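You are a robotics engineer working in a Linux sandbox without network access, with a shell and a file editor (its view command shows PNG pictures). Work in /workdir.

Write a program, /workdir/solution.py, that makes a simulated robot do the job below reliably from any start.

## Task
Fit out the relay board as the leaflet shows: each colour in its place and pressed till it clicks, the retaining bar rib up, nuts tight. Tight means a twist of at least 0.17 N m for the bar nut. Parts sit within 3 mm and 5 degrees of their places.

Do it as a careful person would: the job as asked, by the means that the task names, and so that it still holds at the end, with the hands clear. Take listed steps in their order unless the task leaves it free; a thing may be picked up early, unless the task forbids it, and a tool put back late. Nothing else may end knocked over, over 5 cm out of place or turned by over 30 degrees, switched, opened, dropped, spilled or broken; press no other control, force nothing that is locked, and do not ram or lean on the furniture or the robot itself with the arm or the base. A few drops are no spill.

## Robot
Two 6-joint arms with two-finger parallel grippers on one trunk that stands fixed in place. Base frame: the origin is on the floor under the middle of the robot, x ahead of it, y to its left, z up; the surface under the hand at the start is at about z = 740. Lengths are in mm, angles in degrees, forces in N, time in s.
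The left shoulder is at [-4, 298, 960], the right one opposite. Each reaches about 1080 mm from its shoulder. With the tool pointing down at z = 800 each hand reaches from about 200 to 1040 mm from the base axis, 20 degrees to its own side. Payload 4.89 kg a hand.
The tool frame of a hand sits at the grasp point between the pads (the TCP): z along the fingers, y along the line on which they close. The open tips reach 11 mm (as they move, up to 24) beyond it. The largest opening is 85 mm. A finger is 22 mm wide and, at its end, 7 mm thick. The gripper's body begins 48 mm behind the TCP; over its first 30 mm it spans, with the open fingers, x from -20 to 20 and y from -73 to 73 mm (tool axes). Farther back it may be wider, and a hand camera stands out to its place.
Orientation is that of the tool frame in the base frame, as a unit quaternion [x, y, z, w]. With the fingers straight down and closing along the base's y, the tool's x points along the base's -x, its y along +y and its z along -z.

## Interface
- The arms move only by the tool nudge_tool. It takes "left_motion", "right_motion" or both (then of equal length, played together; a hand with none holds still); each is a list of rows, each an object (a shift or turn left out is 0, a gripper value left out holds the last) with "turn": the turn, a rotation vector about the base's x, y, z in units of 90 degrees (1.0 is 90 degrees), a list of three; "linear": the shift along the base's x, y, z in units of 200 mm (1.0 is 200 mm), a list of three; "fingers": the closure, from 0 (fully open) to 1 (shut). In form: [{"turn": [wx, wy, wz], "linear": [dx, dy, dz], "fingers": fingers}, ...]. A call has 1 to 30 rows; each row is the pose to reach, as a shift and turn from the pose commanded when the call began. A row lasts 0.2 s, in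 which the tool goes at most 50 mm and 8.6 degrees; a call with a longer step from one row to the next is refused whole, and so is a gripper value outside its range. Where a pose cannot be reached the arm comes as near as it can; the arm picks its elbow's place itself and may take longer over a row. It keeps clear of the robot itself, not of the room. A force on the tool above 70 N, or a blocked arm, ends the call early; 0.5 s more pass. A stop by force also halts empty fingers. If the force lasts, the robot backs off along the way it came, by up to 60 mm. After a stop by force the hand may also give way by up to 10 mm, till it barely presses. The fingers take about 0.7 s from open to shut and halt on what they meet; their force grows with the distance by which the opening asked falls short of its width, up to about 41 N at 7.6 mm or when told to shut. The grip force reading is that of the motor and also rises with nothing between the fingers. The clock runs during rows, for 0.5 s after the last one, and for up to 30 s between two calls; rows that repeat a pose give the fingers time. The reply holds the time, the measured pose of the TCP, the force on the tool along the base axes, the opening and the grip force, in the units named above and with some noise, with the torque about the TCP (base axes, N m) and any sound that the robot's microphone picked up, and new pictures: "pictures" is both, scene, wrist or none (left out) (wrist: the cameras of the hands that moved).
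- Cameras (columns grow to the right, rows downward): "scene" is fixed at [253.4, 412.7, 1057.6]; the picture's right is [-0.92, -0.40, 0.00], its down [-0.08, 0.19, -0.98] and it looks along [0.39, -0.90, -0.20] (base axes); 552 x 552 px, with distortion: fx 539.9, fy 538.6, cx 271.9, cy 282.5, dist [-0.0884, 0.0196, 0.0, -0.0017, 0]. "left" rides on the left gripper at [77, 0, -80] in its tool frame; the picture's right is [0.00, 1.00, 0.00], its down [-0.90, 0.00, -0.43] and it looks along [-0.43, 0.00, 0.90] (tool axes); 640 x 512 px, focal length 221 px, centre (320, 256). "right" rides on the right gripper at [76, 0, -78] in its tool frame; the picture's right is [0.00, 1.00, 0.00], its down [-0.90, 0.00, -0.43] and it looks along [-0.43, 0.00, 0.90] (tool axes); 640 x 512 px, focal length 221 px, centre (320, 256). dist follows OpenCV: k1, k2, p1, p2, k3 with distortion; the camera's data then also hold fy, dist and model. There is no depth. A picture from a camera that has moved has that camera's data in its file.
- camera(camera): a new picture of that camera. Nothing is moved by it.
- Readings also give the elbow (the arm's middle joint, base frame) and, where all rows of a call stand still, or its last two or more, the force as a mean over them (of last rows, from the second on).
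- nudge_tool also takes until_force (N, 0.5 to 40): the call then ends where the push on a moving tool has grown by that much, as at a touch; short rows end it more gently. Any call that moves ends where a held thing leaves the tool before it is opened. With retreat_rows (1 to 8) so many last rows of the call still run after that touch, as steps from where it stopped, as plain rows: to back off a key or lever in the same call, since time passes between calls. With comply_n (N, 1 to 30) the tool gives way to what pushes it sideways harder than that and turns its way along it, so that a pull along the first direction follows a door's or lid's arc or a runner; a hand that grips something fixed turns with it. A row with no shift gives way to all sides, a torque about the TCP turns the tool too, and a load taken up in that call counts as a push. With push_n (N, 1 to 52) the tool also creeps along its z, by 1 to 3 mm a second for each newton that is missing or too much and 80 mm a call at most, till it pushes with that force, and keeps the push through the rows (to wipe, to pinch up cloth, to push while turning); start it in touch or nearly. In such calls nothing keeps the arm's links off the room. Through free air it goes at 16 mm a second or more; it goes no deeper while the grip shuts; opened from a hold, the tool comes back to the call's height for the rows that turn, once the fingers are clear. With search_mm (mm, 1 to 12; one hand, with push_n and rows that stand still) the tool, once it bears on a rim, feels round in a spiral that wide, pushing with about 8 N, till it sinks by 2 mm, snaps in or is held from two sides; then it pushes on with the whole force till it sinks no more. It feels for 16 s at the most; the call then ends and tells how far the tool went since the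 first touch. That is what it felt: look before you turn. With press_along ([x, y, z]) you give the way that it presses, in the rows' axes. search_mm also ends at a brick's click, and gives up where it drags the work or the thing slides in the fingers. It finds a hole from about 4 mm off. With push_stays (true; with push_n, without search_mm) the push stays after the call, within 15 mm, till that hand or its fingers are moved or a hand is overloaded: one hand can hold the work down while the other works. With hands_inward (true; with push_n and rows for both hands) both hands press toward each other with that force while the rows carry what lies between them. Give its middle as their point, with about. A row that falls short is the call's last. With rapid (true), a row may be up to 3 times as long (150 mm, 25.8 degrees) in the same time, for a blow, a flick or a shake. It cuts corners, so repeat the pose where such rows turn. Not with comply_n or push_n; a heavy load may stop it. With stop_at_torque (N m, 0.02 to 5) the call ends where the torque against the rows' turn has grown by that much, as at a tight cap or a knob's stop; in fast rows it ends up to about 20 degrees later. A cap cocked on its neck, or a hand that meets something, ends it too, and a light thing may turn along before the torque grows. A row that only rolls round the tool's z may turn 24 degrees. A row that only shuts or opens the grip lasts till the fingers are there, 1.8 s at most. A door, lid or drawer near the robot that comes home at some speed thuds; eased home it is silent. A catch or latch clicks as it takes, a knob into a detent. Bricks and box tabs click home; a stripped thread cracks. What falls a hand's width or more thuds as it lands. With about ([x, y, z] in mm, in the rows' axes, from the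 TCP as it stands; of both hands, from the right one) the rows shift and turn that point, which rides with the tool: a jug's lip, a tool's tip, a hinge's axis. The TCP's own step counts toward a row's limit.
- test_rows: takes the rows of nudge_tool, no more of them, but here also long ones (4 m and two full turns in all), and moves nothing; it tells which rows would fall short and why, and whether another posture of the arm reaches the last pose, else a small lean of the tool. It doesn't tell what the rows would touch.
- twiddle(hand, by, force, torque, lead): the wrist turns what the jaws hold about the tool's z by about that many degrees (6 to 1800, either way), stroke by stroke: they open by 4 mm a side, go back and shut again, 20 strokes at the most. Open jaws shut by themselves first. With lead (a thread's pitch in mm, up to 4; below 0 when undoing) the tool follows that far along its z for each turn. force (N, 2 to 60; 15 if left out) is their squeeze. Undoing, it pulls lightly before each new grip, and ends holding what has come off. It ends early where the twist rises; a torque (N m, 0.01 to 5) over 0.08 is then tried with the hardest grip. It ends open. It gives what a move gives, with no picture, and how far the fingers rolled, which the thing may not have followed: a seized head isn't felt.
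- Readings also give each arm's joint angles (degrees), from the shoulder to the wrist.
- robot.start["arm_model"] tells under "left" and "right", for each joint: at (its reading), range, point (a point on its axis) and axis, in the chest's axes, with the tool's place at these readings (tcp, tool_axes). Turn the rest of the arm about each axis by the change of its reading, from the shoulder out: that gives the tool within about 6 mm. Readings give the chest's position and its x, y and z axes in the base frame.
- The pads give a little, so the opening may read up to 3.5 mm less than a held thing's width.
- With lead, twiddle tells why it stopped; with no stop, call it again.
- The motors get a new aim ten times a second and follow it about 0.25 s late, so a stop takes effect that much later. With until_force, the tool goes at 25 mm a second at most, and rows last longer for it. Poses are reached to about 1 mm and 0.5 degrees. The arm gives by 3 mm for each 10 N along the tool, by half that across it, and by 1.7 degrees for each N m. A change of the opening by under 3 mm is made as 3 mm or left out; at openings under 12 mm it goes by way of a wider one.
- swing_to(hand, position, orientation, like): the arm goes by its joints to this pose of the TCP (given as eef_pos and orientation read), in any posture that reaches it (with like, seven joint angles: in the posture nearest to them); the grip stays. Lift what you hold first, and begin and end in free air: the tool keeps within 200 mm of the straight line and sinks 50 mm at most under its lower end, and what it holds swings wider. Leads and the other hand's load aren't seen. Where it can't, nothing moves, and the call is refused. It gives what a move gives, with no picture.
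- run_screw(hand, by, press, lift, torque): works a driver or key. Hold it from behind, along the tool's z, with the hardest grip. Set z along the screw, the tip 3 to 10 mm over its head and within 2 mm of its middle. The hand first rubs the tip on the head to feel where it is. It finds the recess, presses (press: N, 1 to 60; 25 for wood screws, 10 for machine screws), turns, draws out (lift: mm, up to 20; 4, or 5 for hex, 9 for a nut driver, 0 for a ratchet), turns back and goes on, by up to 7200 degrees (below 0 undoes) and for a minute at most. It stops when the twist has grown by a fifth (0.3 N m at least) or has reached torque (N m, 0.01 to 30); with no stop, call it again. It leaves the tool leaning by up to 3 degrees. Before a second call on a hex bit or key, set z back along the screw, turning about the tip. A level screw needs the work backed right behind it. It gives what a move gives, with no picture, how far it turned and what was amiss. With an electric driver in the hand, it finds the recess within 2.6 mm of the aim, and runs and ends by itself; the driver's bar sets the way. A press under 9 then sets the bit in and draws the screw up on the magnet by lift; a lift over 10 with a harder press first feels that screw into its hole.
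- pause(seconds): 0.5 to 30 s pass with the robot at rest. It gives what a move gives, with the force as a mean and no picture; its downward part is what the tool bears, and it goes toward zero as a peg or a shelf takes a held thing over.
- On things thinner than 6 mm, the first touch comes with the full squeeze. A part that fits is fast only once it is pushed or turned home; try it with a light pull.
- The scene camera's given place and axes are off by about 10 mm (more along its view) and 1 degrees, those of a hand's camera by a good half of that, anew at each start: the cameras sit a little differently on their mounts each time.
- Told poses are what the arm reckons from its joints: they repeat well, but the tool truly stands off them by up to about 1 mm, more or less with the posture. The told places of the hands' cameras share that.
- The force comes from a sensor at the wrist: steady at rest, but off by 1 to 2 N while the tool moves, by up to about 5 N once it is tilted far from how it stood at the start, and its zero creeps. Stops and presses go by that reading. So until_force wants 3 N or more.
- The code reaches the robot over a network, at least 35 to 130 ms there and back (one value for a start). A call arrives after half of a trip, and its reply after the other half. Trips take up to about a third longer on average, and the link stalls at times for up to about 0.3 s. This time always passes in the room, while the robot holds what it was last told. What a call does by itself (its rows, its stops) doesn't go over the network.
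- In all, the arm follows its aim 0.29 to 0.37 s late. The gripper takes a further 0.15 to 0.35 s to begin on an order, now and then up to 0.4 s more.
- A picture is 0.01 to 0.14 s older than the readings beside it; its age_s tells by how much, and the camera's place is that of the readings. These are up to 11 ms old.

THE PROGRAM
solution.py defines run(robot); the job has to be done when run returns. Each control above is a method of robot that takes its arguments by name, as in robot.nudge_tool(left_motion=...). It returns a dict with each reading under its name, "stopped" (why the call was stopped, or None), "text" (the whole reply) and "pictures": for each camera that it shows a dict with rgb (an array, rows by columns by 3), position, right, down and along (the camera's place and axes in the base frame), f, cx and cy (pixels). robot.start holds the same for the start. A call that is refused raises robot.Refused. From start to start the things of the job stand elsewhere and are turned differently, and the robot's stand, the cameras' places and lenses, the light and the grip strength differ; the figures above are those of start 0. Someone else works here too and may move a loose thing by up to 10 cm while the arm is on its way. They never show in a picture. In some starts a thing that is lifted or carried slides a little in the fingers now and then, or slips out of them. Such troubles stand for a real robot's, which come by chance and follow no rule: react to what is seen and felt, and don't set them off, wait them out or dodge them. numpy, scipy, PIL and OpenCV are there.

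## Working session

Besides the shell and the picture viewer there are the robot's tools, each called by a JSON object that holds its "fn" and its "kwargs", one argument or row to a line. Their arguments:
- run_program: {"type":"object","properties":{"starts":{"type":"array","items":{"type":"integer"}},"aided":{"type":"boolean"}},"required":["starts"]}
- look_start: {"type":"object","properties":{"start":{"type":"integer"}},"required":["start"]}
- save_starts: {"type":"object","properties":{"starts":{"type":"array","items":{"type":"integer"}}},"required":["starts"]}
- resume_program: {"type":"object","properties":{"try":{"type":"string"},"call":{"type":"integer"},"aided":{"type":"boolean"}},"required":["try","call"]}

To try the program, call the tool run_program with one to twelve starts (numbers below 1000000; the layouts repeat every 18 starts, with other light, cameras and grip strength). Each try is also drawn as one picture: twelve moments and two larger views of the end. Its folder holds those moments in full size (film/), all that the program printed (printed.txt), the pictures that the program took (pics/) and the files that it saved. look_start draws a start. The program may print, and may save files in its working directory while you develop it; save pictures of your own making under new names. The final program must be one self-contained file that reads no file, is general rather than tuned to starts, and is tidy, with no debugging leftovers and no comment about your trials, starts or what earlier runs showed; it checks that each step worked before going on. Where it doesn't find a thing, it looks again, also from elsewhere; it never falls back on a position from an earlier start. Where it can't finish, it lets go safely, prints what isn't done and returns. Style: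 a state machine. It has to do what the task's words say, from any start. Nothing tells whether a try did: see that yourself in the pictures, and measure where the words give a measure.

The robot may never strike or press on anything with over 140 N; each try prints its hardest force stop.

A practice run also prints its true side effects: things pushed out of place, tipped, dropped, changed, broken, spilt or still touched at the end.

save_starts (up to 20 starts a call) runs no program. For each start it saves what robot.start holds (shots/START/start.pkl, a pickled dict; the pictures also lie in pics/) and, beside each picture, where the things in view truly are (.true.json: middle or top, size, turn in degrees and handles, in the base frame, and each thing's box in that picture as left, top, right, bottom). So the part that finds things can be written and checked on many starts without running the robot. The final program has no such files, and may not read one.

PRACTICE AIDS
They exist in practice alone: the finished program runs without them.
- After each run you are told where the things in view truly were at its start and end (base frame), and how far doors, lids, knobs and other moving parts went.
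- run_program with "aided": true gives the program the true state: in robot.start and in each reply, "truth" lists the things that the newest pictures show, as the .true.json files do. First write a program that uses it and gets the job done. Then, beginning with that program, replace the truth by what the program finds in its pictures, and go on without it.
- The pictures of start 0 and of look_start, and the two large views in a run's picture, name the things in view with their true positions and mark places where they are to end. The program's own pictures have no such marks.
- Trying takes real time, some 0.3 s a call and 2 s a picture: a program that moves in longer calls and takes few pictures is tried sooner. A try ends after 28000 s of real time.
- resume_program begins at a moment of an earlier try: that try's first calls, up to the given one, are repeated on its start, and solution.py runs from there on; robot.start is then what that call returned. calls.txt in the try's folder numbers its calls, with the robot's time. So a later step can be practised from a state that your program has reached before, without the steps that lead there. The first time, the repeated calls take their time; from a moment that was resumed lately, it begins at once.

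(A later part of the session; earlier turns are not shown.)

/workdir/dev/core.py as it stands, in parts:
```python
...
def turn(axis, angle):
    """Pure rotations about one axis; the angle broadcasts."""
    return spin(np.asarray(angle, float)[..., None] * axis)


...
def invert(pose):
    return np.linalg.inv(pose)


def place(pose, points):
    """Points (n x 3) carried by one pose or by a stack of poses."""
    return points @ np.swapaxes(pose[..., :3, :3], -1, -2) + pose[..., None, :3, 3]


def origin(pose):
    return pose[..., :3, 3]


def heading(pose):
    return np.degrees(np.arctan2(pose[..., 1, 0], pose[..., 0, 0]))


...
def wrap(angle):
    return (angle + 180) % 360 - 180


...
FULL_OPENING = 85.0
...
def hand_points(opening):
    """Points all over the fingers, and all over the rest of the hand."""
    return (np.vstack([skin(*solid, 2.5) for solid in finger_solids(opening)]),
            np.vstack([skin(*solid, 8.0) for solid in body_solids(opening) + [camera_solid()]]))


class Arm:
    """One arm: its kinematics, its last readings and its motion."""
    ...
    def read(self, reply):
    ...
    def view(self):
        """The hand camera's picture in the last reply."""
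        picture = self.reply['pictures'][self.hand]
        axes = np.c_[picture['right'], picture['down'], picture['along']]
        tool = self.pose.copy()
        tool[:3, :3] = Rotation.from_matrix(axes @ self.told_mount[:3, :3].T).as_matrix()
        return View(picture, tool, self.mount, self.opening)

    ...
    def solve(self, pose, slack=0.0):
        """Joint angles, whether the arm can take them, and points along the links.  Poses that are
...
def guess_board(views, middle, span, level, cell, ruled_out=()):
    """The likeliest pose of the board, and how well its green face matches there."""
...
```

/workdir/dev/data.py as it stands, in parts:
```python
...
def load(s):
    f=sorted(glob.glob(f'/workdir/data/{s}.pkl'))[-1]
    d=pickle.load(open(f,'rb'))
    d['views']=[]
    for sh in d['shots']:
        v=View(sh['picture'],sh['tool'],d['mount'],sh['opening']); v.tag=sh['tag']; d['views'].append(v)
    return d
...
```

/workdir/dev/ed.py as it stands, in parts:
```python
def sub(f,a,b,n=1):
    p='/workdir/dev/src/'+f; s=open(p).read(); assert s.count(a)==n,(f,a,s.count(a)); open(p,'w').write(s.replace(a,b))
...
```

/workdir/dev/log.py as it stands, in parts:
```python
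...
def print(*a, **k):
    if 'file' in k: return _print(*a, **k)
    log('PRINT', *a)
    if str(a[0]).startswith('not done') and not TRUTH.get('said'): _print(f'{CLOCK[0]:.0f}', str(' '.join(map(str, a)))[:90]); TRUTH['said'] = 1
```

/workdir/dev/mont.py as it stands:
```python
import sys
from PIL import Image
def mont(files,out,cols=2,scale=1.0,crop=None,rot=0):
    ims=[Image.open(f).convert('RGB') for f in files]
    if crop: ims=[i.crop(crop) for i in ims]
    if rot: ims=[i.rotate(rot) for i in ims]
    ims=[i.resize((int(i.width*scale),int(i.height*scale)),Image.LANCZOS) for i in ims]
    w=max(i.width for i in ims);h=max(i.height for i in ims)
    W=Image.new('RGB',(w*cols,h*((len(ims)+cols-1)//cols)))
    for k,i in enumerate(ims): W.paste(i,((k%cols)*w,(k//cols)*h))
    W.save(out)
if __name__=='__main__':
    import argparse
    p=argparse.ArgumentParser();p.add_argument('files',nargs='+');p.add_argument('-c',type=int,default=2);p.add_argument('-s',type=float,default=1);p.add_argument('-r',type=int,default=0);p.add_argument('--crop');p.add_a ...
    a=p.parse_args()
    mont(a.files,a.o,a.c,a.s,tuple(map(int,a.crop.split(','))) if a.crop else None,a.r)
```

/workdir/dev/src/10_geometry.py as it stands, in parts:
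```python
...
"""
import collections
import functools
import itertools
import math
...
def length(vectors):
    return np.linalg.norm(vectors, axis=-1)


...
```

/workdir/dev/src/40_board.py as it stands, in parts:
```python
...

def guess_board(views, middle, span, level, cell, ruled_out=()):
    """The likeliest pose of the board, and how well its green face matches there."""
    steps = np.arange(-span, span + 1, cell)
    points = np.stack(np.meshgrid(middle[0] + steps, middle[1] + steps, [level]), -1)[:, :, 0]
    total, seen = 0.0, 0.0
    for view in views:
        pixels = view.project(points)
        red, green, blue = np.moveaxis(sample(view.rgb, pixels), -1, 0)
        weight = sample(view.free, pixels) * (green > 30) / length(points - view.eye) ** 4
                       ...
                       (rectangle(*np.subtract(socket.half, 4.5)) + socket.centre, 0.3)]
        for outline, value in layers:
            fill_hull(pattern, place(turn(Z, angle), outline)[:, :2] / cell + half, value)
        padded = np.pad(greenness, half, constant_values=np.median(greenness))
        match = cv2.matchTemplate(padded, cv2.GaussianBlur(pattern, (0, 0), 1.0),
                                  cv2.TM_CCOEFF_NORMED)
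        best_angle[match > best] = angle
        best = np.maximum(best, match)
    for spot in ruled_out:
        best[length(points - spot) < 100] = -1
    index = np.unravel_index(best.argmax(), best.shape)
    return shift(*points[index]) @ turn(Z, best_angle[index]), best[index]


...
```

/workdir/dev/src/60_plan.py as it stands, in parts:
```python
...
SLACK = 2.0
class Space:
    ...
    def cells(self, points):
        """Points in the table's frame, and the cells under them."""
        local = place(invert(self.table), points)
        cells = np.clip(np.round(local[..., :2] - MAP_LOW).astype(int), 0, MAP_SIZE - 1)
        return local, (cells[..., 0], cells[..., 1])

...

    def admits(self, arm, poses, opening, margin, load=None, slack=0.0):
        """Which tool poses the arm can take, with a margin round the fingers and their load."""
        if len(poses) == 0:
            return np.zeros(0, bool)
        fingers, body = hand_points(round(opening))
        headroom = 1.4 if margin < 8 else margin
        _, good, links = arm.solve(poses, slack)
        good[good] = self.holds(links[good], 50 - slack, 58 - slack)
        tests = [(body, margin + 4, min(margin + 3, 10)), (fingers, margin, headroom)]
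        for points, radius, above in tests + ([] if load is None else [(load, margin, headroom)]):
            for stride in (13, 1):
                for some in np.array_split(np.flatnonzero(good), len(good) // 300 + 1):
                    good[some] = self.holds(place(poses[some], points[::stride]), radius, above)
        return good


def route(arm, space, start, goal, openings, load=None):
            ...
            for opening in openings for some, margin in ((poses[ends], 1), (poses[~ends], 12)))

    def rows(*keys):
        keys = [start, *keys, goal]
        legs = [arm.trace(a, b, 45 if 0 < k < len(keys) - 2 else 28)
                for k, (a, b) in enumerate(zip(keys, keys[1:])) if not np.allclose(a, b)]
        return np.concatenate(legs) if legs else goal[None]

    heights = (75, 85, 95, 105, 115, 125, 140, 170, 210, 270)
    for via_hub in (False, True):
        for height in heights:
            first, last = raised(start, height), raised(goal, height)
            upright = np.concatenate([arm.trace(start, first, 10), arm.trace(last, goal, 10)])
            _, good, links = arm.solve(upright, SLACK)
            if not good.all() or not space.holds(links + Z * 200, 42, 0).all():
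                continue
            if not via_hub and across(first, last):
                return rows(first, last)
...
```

```bash
cd /workdir/dev; cat > t30.py <<'E'
from data import *
import json,types,os
def load_pic(f):
    j=json.load(open(f.replace('.png','.json'))); return j
run='/workdir/runs/029_start250'
print(open(run+'/pics/002_left.json').read()[:900])
E
./py t30.py; ./py mont.py ../runs/029_start250/pics/{000_left,000_right,002_left,004_left,005_left,007_right}.png -c 3 -s 0.7
```

```text
{"position": [385.2, 349.4, 1158.7], "right": [-0.0012, 1.0, -0.0022], "down": [0.9025, 0.002, 0.4306], "along": [0.4306, -0.0016, -0.9025], "f": 221.0, "cx": 320.0, "cy": 256.0, "age_s": 0.028}
```

{"fn": "save_starts", "kwargs": {
  "starts": [250]
}}

```text
shots/250: start.pkl, pics/000_scene.true.json, pics/000_right.true.json, pics/000_left.true.json
```

View /tmp/m.png

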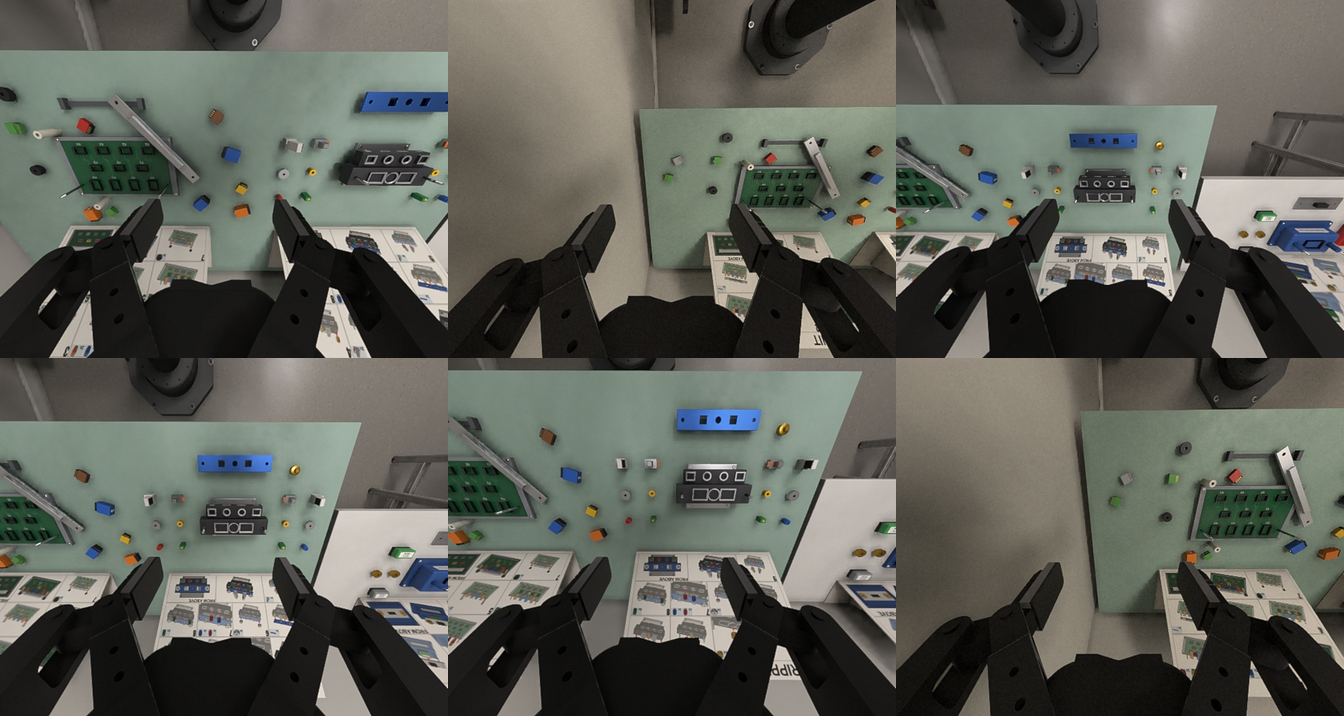

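```bash
cd /workdir/dev; cat > t30.py <<'E'
from data import *
import json,types,os
s=250
robot=types.SimpleNamespace(start=pickle.load(open(f'/workdir/shots/{s}/start.pkl','rb')))
arms=[Arm(robot,h) for h in ('right','left')]
ov=[a.view() for a in arms]
print([origin(a.pose) for a in arms])
ro=[]
for k in range(4):
    b,m=guess_board(ov,(650,0),750,754,5.0,ro); print(origin(b),heading(b),m); ro.append(origin(b))
for v in ov:
    b,m=guess_board([v],(650,0),750,754,5.0); print('single',origin(b),heading(b),m)
for f in sorted(glob.glob('/workdir/runs/029_start250/pics/*.json'))[3:16]:
    j=json.load(open(f)); print(os.path.basename(f),j['position'],j['along'])
E
./py t30.py; ls ../shots
```

```text
[array([ 458.4, -647. , 1099.4]), array([ 557. ,  -61.8, 1018. ])]
[ 620. -310.  754.] -5.0 0.7407368421554565
[875.  10. 754.] 89.99999999999999 0.4986002445220947
[725. 380. 754.] 5.0 0.42910248041152954
[720. 245. 754.] 0.0 0.4139508008956909
single [ 625. -305.  754.] 0.0 0.7634600400924683
single [ 620. -310.  754.] 0.0 0.7181169390678406
002_left.json [385.2, 349.4, 1158.7] [0.4306, -0.0016, -0.9025]
004_left.json [470.5, 279.0, 1159.0] [0.4279, 0.0024, -0.9038]
005_left.json [554.7, 208.1, 1159.4] [0.4286, -0.0012, -0.9035]
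007_right.json [490.0, -647.8, 1159.6] [0.4354, 0.0004, -0.9002]
008_right.json [568.1, -647.0, 1163.0] [0.4342, -0.0034, -0.9008]
009_right.json [573.6, -646.3, 1164.5] [0.4366, -0.0036, -0.8996]
011_right.json [578.6, -634.7, 1164.4] [0.4354, -0.0039, -0.9002]
012_right.json [657.3, -625.1, 1165.4] [0.4353, -0.0044, -0.9002]
014_right.json [694.3, -631.1, 1164.2] [0.4344, -0.0031, -0.9007]
015_left.json [639.7, 137.9, 1158.9] [0.4289, -0.0014, -0.9034]
017_left.json [723.5, 68.4, 1159.0] [0.4288, -0.0011, -0.9035]
018_left.json [702.3, 175.8, 1159.2] [0.4289, -0.0015, -0.9033]
020_left.json [680.0, 283.3, 1158.8] [0.429, -0.0016, -0.9033]
0
1
10
1000
1001
11
12
13
14
15
16
17
18
19
2
20
250
3
38
4
5
6
7
8
9
```

{"fn": "save_starts", "kwargs": {
  "starts": [2000,2001,2002,2003,2004,2005,2006,2007,2008,2009,2010,2011,2012,2013,2014,2015,2016,2017,2018,2019]
}}

```text
shots/2000: start.pkl, pics/000_scene.true.json, pics/000_right.true.json, pics/000_left.true.json
shots/2001: start.pkl, pics/000_scene.true.json, pics/000_right.true.json, pics/000_left.true.json
shots/2002: start.pkl, pics/000_scene.true.json, pics/000_right.true.json, pics/000_left.true.json
shots/2003: start.pkl, pics/000_scene.true.json, pics/000_right.true.json, pics/000_left.true.json
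shots/2004: start.pkl, pics/000_scene.true.json, pics/000_right.true.json, pics/000_left.true.json
shots/2005: start.pkl, pics/000_scene.true.json, pics/000_right.true.json, pics/000_left.true.json
shots/2006: start.pkl, pics/000_scene.true.json, pics/000_right.true.json, pics/000_left.true.json
shots/2007: start.pkl, pics/000_scene.true.json, pics/000_right.true.json, pics/000_left.true.json
shots/2008: start.pkl, pics/000_scene.true.json, pics/000_right.true.json, pics/000_left.true.json
shots/2009: start.pkl, pics/000_scene.true.json, pics/000_right.true.json, pics/000_left.true.json
shots/2010: start.pkl, pics/000_scene.true.json, pics/000_right.true.json, pics/000_left.true.json
shots/2011: start.pkl, pics/000_scene.true.json, pics/000_right.true.json, pics/000_left.true.json
shots/2012: start.pkl, pics/000_scene.true.json, pics/000_right.true.json, pics/000_left.true.json
shots/2013: start.pkl, pics/000_scene.true.json, pics/000_right.true.json, pics/000_left.true.json
shots/2014: start.pkl, pics/000_scene.true.json, pics/000_right.true.json, pics/000_left.true.json
shots/2015: start.pkl, pics/000_scene.true.json, pics/000_right.true.json, pics/000_left.true.json
shots/2016: start.pkl, pics/000_scene.true.json, pics/000_right.true.json, pics/000_left.true.json
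shots/2017: start.pkl, pics/000_scene.true.json, pics/000_right.true.json, pics/000_left.true.json
shots/2018: start.pkl, pics/000_scene.true.json, pics/000_right.true.json, pics/000_left.true.json
shots/2019: start.pkl, pics/000_scene.true.json, pics/000_right.true.json, pics/000_left.true.json
```

{"fn": "save_starts", "kwargs": {
  "starts": [2020,2021,2022,2023,2024,2025,2026,2027,2028,2029,2030,2031,2032,2033,2034,2035,2036,2037,2038,2039]
}}

```text
shots/2020: start.pkl, pics/000_scene.true.json, pics/000_right.true.json, pics/000_left.true.json
shots/2021: start.pkl, pics/000_scene.true.json, pics/000_right.true.json, pics/000_left.true.json
shots/2022: start.pkl, pics/000_scene.true.json, pics/000_right.true.json, pics/000_left.true.json
shots/2023: start.pkl, pics/000_scene.true.json, pics/000_right.true.json, pics/000_left.true.json
shots/2024: start.pkl, pics/000_scene.true.json, pics/000_right.true.json, pics/000_left.true.json
shots/2025: start.pkl, pics/000_scene.true.json, pics/000_right.true.json, pics/000_left.true.json
shots/2026: start.pkl, pics/000_scene.true.json, pics/000_right.true.json, pics/000_left.true.json
shots/2027: start.pkl, pics/000_scene.true.json, pics/000_right.true.json, pics/000_left.true.json
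shots/2028: start.pkl, pics/000_scene.true.json, pics/000_right.true.json, pics/000_left.true.json
shots/2029: start.pkl, pics/000_scene.true.json, pics/000_right.true.json, pics/000_left.true.json
shots/2030: start.pkl, pics/000_scene.true.json, pics/000_right.true.json, pics/000_left.true.json
shots/2031: start.pkl, pics/000_scene.true.json, pics/000_right.true.json, pics/000_left.true.json
shots/2032: start.pkl, pics/000_scene.true.json, pics/000_right.true.json, pics/000_left.true.json
shots/2033: start.pkl, pics/000_scene.true.json, pics/000_right.true.json, pics/000_left.true.json
shots/2034: start.pkl, pics/000_scene.true.json, pics/000_right.true.json, pics/000_left.true.json
shots/2035: start.pkl, pics/000_scene.true.json, pics/000_right.true.json, pics/000_left.true.json
shots/2036: start.pkl, pics/000_scene.true.json, pics/000_right.true.json, pics/000_left.true.json
shots/2037: start.pkl, pics/000_scene.true.json, pics/000_right.true.json, pics/000_left.true.json
shots/2038: start.pkl, pics/000_scene.true.json, pics/000_right.true.json, pics/000_left.true.json
shots/2039: start.pkl, pics/000_scene.true.json, pics/000_right.true.json, pics/000_left.true.json
```

{"fn": "save_starts", "kwargs": {
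  "starts": [2040,2041,2042,2043,2044,2045,2046,2047,2048,2049,2050,2051,2052,2053,2054,2055,2056,2057,2058,2059]
}}

```text
shots/2040: start.pkl, pics/000_scene.true.json, pics/000_right.true.json, pics/000_left.true.json
shots/2041: start.pkl, pics/000_scene.true.json, pics/000_right.true.json, pics/000_left.true.json
shots/2042: start.pkl, pics/000_scene.true.json, pics/000_right.true.json, pics/000_left.true.json
shots/2043: start.pkl, pics/000_scene.true.json, pics/000_right.true.json, pics/000_left.true.json
shots/2044: start.pkl, pics/000_scene.true.json, pics/000_right.true.json, pics/000_left.true.json
shots/2045: start.pkl, pics/000_scene.true.json, pics/000_right.true.json, pics/000_left.true.json
shots/2046: start.pkl, pics/000_scene.true.json, pics/000_right.true.json, pics/000_left.true.json
shots/2047: start.pkl, pics/000_scene.true.json, pics/000_right.true.json, pics/000_left.true.json
shots/2048: start.pkl, pics/000_scene.true.json, pics/000_right.true.json, pics/000_left.true.json
shots/2049: start.pkl, pics/000_scene.true.json, pics/000_right.true.json, pics/000_left.true.json
shots/2050: start.pkl, pics/000_scene.true.json, pics/000_right.true.json, pics/000_left.true.json
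shots/2051: start.pkl, pics/000_scene.true.json, pics/000_right.true.json, pics/000_left.true.json
shots/2052: start.pkl, pics/000_scene.true.json, pics/000_right.true.json, pics/000_left.true.json
shots/2053: start.pkl, pics/000_scene.true.json, pics/000_right.true.json, pics/000_left.true.json
shots/2054: start.pkl, pics/000_scene.true.json, pics/000_right.true.json, pics/000_left.true.json
shots/2055: start.pkl, pics/000_scene.true.json, pics/000_right.true.json, pics/000_left.true.json
shots/2056: start.pkl, pics/000_scene.true.json, pics/000_right.true.json, pics/000_left.true.json
shots/2057: start.pkl, pics/000_scene.true.json, pics/000_right.true.json, pics/000_left.true.json
shots/2058: start.pkl, pics/000_scene.true.json, pics/000_right.true.json, pics/000_left.true.json
shots/2059: start.pkl, pics/000_scene.true.json, pics/000_right.true.json, pics/000_left.true.json
```

```bash
cd /workdir/dev; cat > t31.py <<'E'
from data import *
import json,types,os
boards={s:pickle.load(open(f'/workdir/data/det{s}.pkl','rb')) for s in range(18)}
for s in range(18):
    e=boards[s]; print(s,e['hand'],origin(e['board']).round(),round(float(heading(e['board'])),1),'walls',e['map0'].walls,'front',e['map0'].front)
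E
./py t31.py; df -h /workdir | tail -1
```

```text
0 right [ 679. -361.  754.] -0.1 walls (np.float64(-434.0), 5000.0) front -235
1 right [ 630. -361.  755.] -0.0 walls (np.float64(-434.0), 5000.0) front -235
2 left [806. 297. 755.] 45.0 walls (np.float64(-434.0), 5000.0) front -235
3 right [ 630. -311.  754.] 0.0 walls (np.float64(-435.0), 5000.0) front -236
4 right [ 630. -311.  754.] -0.0 walls (np.float64(-435.0), 5000.0) front -235
5 right [ 831. -311.  752.] 0.1 walls (np.float64(-435.0), 5000.0) front -236
6 right [ 680. -311.  754.] 0.0 walls (np.float64(-434.0), 5000.0) front -235
7 right [ 730. -310.  753.] 0.1 walls (np.float64(-435.0), 5000.0) front -235
8 right [ 630. -310.  754.] -0.0 walls (np.float64(-434.0), 5000.0) front -235
9 right [ 630. -311.  754.] -0.0 walls (np.float64(-435.0), 5000.0) front -235
10 right [ 731. -361.  753.] -0.1 walls (np.float64(-435.0), 5000.0) front -236
11 right [ 630. -311.  755.] -0.0 walls (np.float64(-434.0), 5000.0) front -235
12 right [ 630. -311.  755.] -0.0 walls (np.float64(-435.0), 5000.0) front -235
13 right [ 730. -310.  755.] 0.0 walls (np.float64(-435.0), 5000.0) front -235
14 right [ 630. -360.  754.] 0.0 walls (np.float64(-435.0), 5000.0) front -235
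15 right [ 631. -360.  754.] -0.1 walls (np.float64(-435.0), 5000.0) front -235
16 right [ 630. -311.  754.] -0.1 walls (np.float64(-434.0), 5000.0) front -235
17 right [ 680. -309.  756.] 0.1 walls (np.float64(-435.0), 5000.0) front -235
/dev/vda        252G  8.7G   73G  11% /
```

```bash
cd /workdir/dev; cat > t32.py <<'E'
from data import *
import json,types,os
boards={s:pickle.load(open(f'/workdir/data/det{s}.pkl','rb'))['board'] for s in range(18)}
for s in map(int,sys.argv[1:]):
    robot=types.SimpleNamespace(start=pickle.load(open(f'/workdir/shots/{s}/start.pkl','rb')))
    arms=[Arm(robot,h) for h in ('right','left')]
    ov=[a.view() for a in arms]
    b,m=guess_board(ov,(650,0),750,754,5.0); b2,m2=guess_board(ov,(650,0),750,754,5.0,[origin(b)])
    T=boards[s%18]; b=b@turn(Z,180*(b[:3,0]@origin(b)<0))
    side=[]
    for a in arms:
        j,g,l=a.solve(a.pose); side.append(f"{origin(a.pose).round()} links y {place(invert(T),l)[:,1].min():.0f} ok {int(g)}")
    print(s,s%18,f'match {m:.2f} next {m2:.2f} err',(origin(b)-origin(T))[:2].round(),f'{wrap(heading(b)-heading(T)):.0f}',*side,flush=True)
E
./py t32.py 250 $(seq 2000 2029) > /tmp/a.txt & ./py t32.py $(seq 2030 2059) > /tmp/b.txt; wait; cat /tmp/a.txt /tmp/b.txt | sort -k2,2n | sed 's/\. / /g; s/\.\]/]/g; s/  */ /g'
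```

```text
2016 0 match 0.83 next 0.42 err [6 1] 0 [ 396 -476 1072] links y -206 ok 1 [ 557 -62 1021] links y 293 ok 1
2034 0 match 0.81 next 0.47 err [ 6 -9] 0 [ 456 -457 1021] links y -210 ok 1 [ 560 -36 1040] links y 320 ok 1
2052 0 match 0.80 next 0.51 err [-4 1] 0 [ 556 -562 1041] links y -297 ok 1 [ 474 -6 1117] links y 350 ok 1
2017 1 match 0.84 next 0.48 err [0 6] 0 [ 472 -641 1098] links y -332 ok 1 [ 557 -67 1065] links y 288 ok 1
2035 1 match 0.81 next 0.47 err [ 5 -4] 0 [ 480 -504 1074] links y -243 ok 1 [ 618 -5 1013] links y 351 ok 1
2053 1 match 0.84 next 0.52 err [0 1] 0 [ 402 -580 1113] links y -267 ok 1 [ 469 -71 1117] links y 284 ok 1
2000 2 match 0.56 next 0.52 err [-11 8] 5 [ 560 -32 1077] links y -187 ok 1 [ 511 459 1014] links y 319 ok 1
2018 2 match 0.46 next 0.46 err [ 159 -317] -90 [ 474 -19 1098] links y -130 ok 1 [ 506 494 1091] links y 348 ok 1
2036 2 match 0.78 next 0.50 err [9 3] 0 [ 560 -23 1095] links y -183 ok 1 [ 410 451 1095] links y 387 ok 1
2054 2 match 0.63 next 0.47 err [-1 3] -5 [ 559 -25 1071] links y -184 ok 1 [ 547 520 1078] links y 338 ok 1
2001 3 match 0.80 next 0.51 err [-0 1] -5 [ 438 -434 1100] links y -243 ok 1 [ 561 6 1029] links y 312 ok 1
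2019 3 match 0.78 next 0.46 err [-5 -4] -0 [ 528 -612 1019] links y -376 ok 1 [ 559 -48 1081] links y 257 ok 1
2037 3 match 0.76 next 0.45 err [-5 -9] -0 [ 388 -476 1019] links y -254 ok 1 [ 556 -66 1026] links y 239 ok 1
2055 3 match 0.79 next 0.48 err [-0 -9] -0 [ 549 -505 1063] links y -307 ok 1 [ 616 -58 1010] links y 248 ok 1
2002 4 match 0.79 next 0.49 err [-0 -9] 0 [ 404 -456 1045] links y -248 ok 1 [ 559 -40 1038] links y 266 ok 1
2020 4 match 0.74 next 0.52 err [-5 6] 0 [ 368 -470 1100] links y -244 ok 1 [ 468 -75 1054] links y 229 ok 1
2038 4 match 0.76 next 0.45 err [-0 1] 0 [ 398 -500 1077] links y -269 ok 1 [ 465 -92 1020] links y 212 ok 1
2056 4 match 0.84 next 0.49 err [-0 -4] 0 [ 361 -552 1098] links y -283 ok 1 [ 560 -6 1061] links y 300 ok 1
2003 5 match 0.57 next 0.52 err [-31 -9] 5 [ 550 -559 1053] links y -344 ok 1 [ 559 -36 1079] links y 270 ok 1
2021 5 match 0.54 next 0.50 err [-1 6] -0 [ 549 -565 1092] links y -348 ok 1 [ 560 -21 1031] links y 285 ok 1
2039 5 match 0.59 next 0.54 err [14 1] -5 [ 458 -451 1064] links y -256 ok 1 [ 474 24 1118] links y 330 ok 1
2057 5 match 0.74 next 0.53 err [4 1] 5 [ 544 -533 1067] links y -324 ok 1 [ 556 66 1103] links y 373 ok 1
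2004 6 match 0.83 next 0.43 err [10 -4] -0 [ 415 -497 1026] links y -273 ok 1 [ 560 9 1023] links y 315 ok 1
2022 6 match 0.74 next 0.50 err [5 1] -0 [ 451 -496 1084] links y -282 ok 1 [ 472 -48 1110] links y 257 ok 1
2040 6 match 0.78 next 0.47 err [ 0 -4] -0 [ 418 -515 1011] links y -284 ok 1 [ 560 -31 1047] links y 275 ok 1
2058 6 match 0.81 next 0.49 err [ 0 -4] 5 [ 560 -533 1098] links y -327 ok 1 [ 558 -53 1059] links y 252 ok 1
2005 7 match 0.70 next 0.54 err [-5 0] -5 [ 444 -606 1065] links y -348 ok 1 [ 473 -28 1099] links y 277 ok 1
2023 7 match 0.70 next 0.56 err [-5 0] -5 [ 369 -494 1107] links y -255 ok 1 [ 469 -68 1107] links y 236 ok 1
2041 7 match 0.55 next 0.54 err [10 -5] -0 [ 434 -522 1064] links y -293 ok 1 [ 474 -30 1118] links y 275 ok 1
2059 7 match 0.75 next 0.52 err [-5 5] -0 [ 425 -598 1035] links y -337 ok 1 [ 556 -74 1048] links y 231 ok 1
2006 8 match 0.79 next 0.49 err [ 5 -5] 5 [ 412 -505 1069] links y -277 ok 1 [ 474 8 1110] links y 313 ok 1
2024 8 match 0.77 next 0.49 err [-0 0] 0 [ 455 -499 1081] links y -285 ok 1 [ 474 -2 1099] links y 303 ok 1
2042 8 match 0.79 next 0.48 err [5 0] 0 [ 436 -533 1033] links y -301 ok 1 [ 560 -12 1055] links y 293 ok 1
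2007 9 match 0.83 next 0.46 err [-5 6] 0 [ 395 -473 1011] links y -254 ok 1 [ 558 -45 1030] links y 260 ok 1
2025 9 match 0.82 next 0.52 err [-0 1] 0 [ 520 -536 1065] links y -322 ok 1 [ 474 18 1113] links y 324 ok 1
2043 9 match 0.85 next 0.48 err [-0 1] 0 [ 463 -442 1040] links y -252 ok 1 [ 560 17 1051] links y 324 ok 1
2008 10 match 0.83 next 0.48 err [-1 -9] 0 [ 434 -499 1086] links y -230 ok 1 [ 560 26 1027] links y 382 ok 1
2026 10 match 0.84 next 0.44 err [-6 -9] 0 [ 555 -513 1008] links y -263 ok 1 [ 560 -9 1072] links y 346 ok 1
2044 10 match 0.83 next 0.42 err [4 1] 0 [ 582 -467 1018] links y -234 ok 1 [ 560 26 1041] links y 382 ok 1
2009 11 match 0.84 next 0.50 err [10 6] 0 [ 579 -503 1097] links y -309 ok 1 [ 474 27 1104] links y 332 ok 1
2027 11 match 0.83 next 0.49 err [-5 6] 0 [ 441 -427 1026] links y -239 ok 1 [ 560 30 1076] links y 336 ok 1
2045 11 match 0.81 next 0.41 err [10 1] 0 [ 609 -503 1051] links y -313 ok 1 [ 557 60 1031] links y 367 ok 1
2010 12 match 0.77 next 0.50 err [ 0 -4] 0 [ 504 -478 1089] links y -281 ok 1 [ 560 -25 1050] links y 281 ok 1
2028 12 match 0.78 next 0.43 err [0 1] -5 [ 544 -558 1022] links y -343 ok 1 [ 560 35 1030] links y 342 ok 1
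2046 12 match 0.76 next 0.48 err [-5 1] 0 [ 497 -498 1106] links y -293 ok 1 [ 561 -4 1025] links y 302 ok 1
2011 13 match 0.79 next 0.45 err [-0 -5] -5 [ 491 -472 1039] links y -275 ok 1 [ 552 94 1024] links y 400 ok 1
2029 13 match 0.81 next 0.55 err [-0 0] 5 [ 464 -409 1081] links y -232 ok 1 [ 553 90 1108] links y 397 ok 1
2047 13 match 0.83 next 0.54 err [-0 5] -0 [ 594 -435 1083] links y -262 ok 1 [ 559 44 1068] links y 350 ok 1
2012 14 match 0.86 next 0.49 err [-0 -5] -0 [ 497 -594 1102] links y -306 ok 1 [ 560 7 1026] links y 363 ok 1
2030 14 match 0.78 next 0.54 err [-10 -5] -0 [ 404 -458 1014] links y -199 ok 1 [ 558 -56 1046] links y 299 ok 1
2048 14 match 0.89 next 0.53 err [-0 -5] -0 [ 398 -441 1026] links y -189 ok 1 [ 560 15 1045] links y 371 ok 1
2013 15 match 0.65 next 0.54 err [-1 5] 0 [ 447 -670 1065] links y -345 ok 1 [ 557 -58 1055] links y 297 ok 1
2031 15 match 0.64 next 0.54 err [-1 -5] 0 [ 490 -565 1067] links y -286 ok 1 [ 559 -46 1084] links y 309 ok 1
2049 15 match 0.64 next 0.52 err [-11 5] 0 [ 426 -533 1039] links y -248 ok 1 [ 559 -44 1066] links y 311 ok 1
2014 16 match 0.75 next 0.51 err [0 6] 0 [ 404 -569 1046] links y -311 ok 1 [ 560 -7 1066] links y 300 ok 1
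2032 16 match 0.78 next 0.51 err [0 1] 0 [ 469 -657 1117] links y -392 ok 1 [ 468 -75 1080] links y 230 ok 1
2050 16 match 0.74 next 0.51 err [ 0 11] 0 [ 419 -564 1050] links y -313 ok 1 [ 561 9 1066] links y 315 ok 1
250 16 match 0.74 next 0.50 err [-10 1] -5 [ 458 -647 1099] links y -381 ok 1 [ 557 -62 1018] links y 244 ok 1
2015 17 match 0.80 next 0.52 err [ 5 -1] -0 [ 526 -484 1032] links y -290 ok 1 [ 558 54 1095] links y 359 ok 1
2033 17 match 0.81 next 0.51 err [10 -1] -0 [ 537 -486 1035] links y -292 ok 1 [ 474 23 1107] links y 328 ok 1
2051 17 match 0.80 next 0.51 err [ 0 -1] -0 [ 532 -402 1063] links y -234 ok 1 [ 474 30 1118] links y 335 ok 1
```

```bash
cd /workdir/dev; cat ed.py; cat > e46.py <<'E'
from ed import *
sub('src/10_geometry.py','import collections\n','import collections\nimport copy\n')
sub('src/40_board.py','def guess_board(views, middle, span, level, cell, ruled_out=()):','def guess_board(views, middle, span, level, cell):')
sub('src/40_board.py','''    for spot in ruled_out:
        best[length(points - spot) < 100] = -1
''','')
sub('src/60_plan.py','''    def admits(self, arm, poses, opening, margin, load=None, slack=0.0):''','''    def widened_for(self, arm, pose):
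        """The same space with its walls far enough out for the arm in a pose that it has taken."""
        links, hand = arm.solve(pose)[2], place(pose, np.vstack(hand_points(FULL_OPENING)))
        links, hand = (self.cells(points)[0][:, 1] for points in (links, hand))
        space = copy.copy(self)
        space.walls = (min(self.walls[0], links.min() - 50, hand.min() - 17),
                       max(self.walls[1], links.max() + 50, hand.max() + 17))
        return space

    def admits(self, arm, poses, opening, margin, load=None, slack=0.0):''')
sub('src/60_plan.py','''    heights = (75, 85, 95, 105, 115, 125, 140, 170, 210, 270)
''','''    if not space.admits(arm, start[None], max(openings), 12, None, SLACK)[0] and origin(start)[2] > space.level + 200:
        space = space.widened_for(arm, start)
    heights = (75, 85, 95, 105, 115, 125, 140, 170, 210, 270)
''')
E
grep -n "ruled_out" src/*.py
```

```text
def sub(f,a,b,n=1):
    p='/workdir/dev/src/'+f; s=open(p).read(); assert s.count(a)==n,(f,a,s.count(a)); open(p,'w').write(s.replace(a,b))
def between(f,a,b,new):
    """replace from start of a up to (not including) b"""
    p='/workdir/dev/src/'+f; s=open(p).read(); assert s.count(a)==1,(f,a,s.count(a)); i=s.index(a); j=s.index(b,i+1) if b else len(s)
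    open(p,'w').write(s[:i]+new+s[j:])
src/40_board.py:30:def guess_board(views, middle, span, level, cell, ruled_out=()):
src/40_board.py:59:    for spot in ruled_out:
src/80_job.py:19:        self.ruled_out = []      # places that seemed to hold what was sought, and did not
src/80_job.py:81:                                       self.ruled_out)
src/80_job.py:90:                self.ruled_out.append(origin(board))
src/80_job.py:118:        self.ruled_out.append(origin(bench.board))
src/80_job.py:145:        self.views, self.ruled_out = [], []
src/80_job.py:236:            self.ruled_out.append(part.middle)
src/80_job.py:250:        for spot in self.ruled_out[-3:]:
src/80_job.py:262:        self.ruled_out = []
src/80_job.py:281:            self.ruled_out.append(part.middle)
src/80_job.py:450:        self.ruled_out, self.arm.missed = [], []
```

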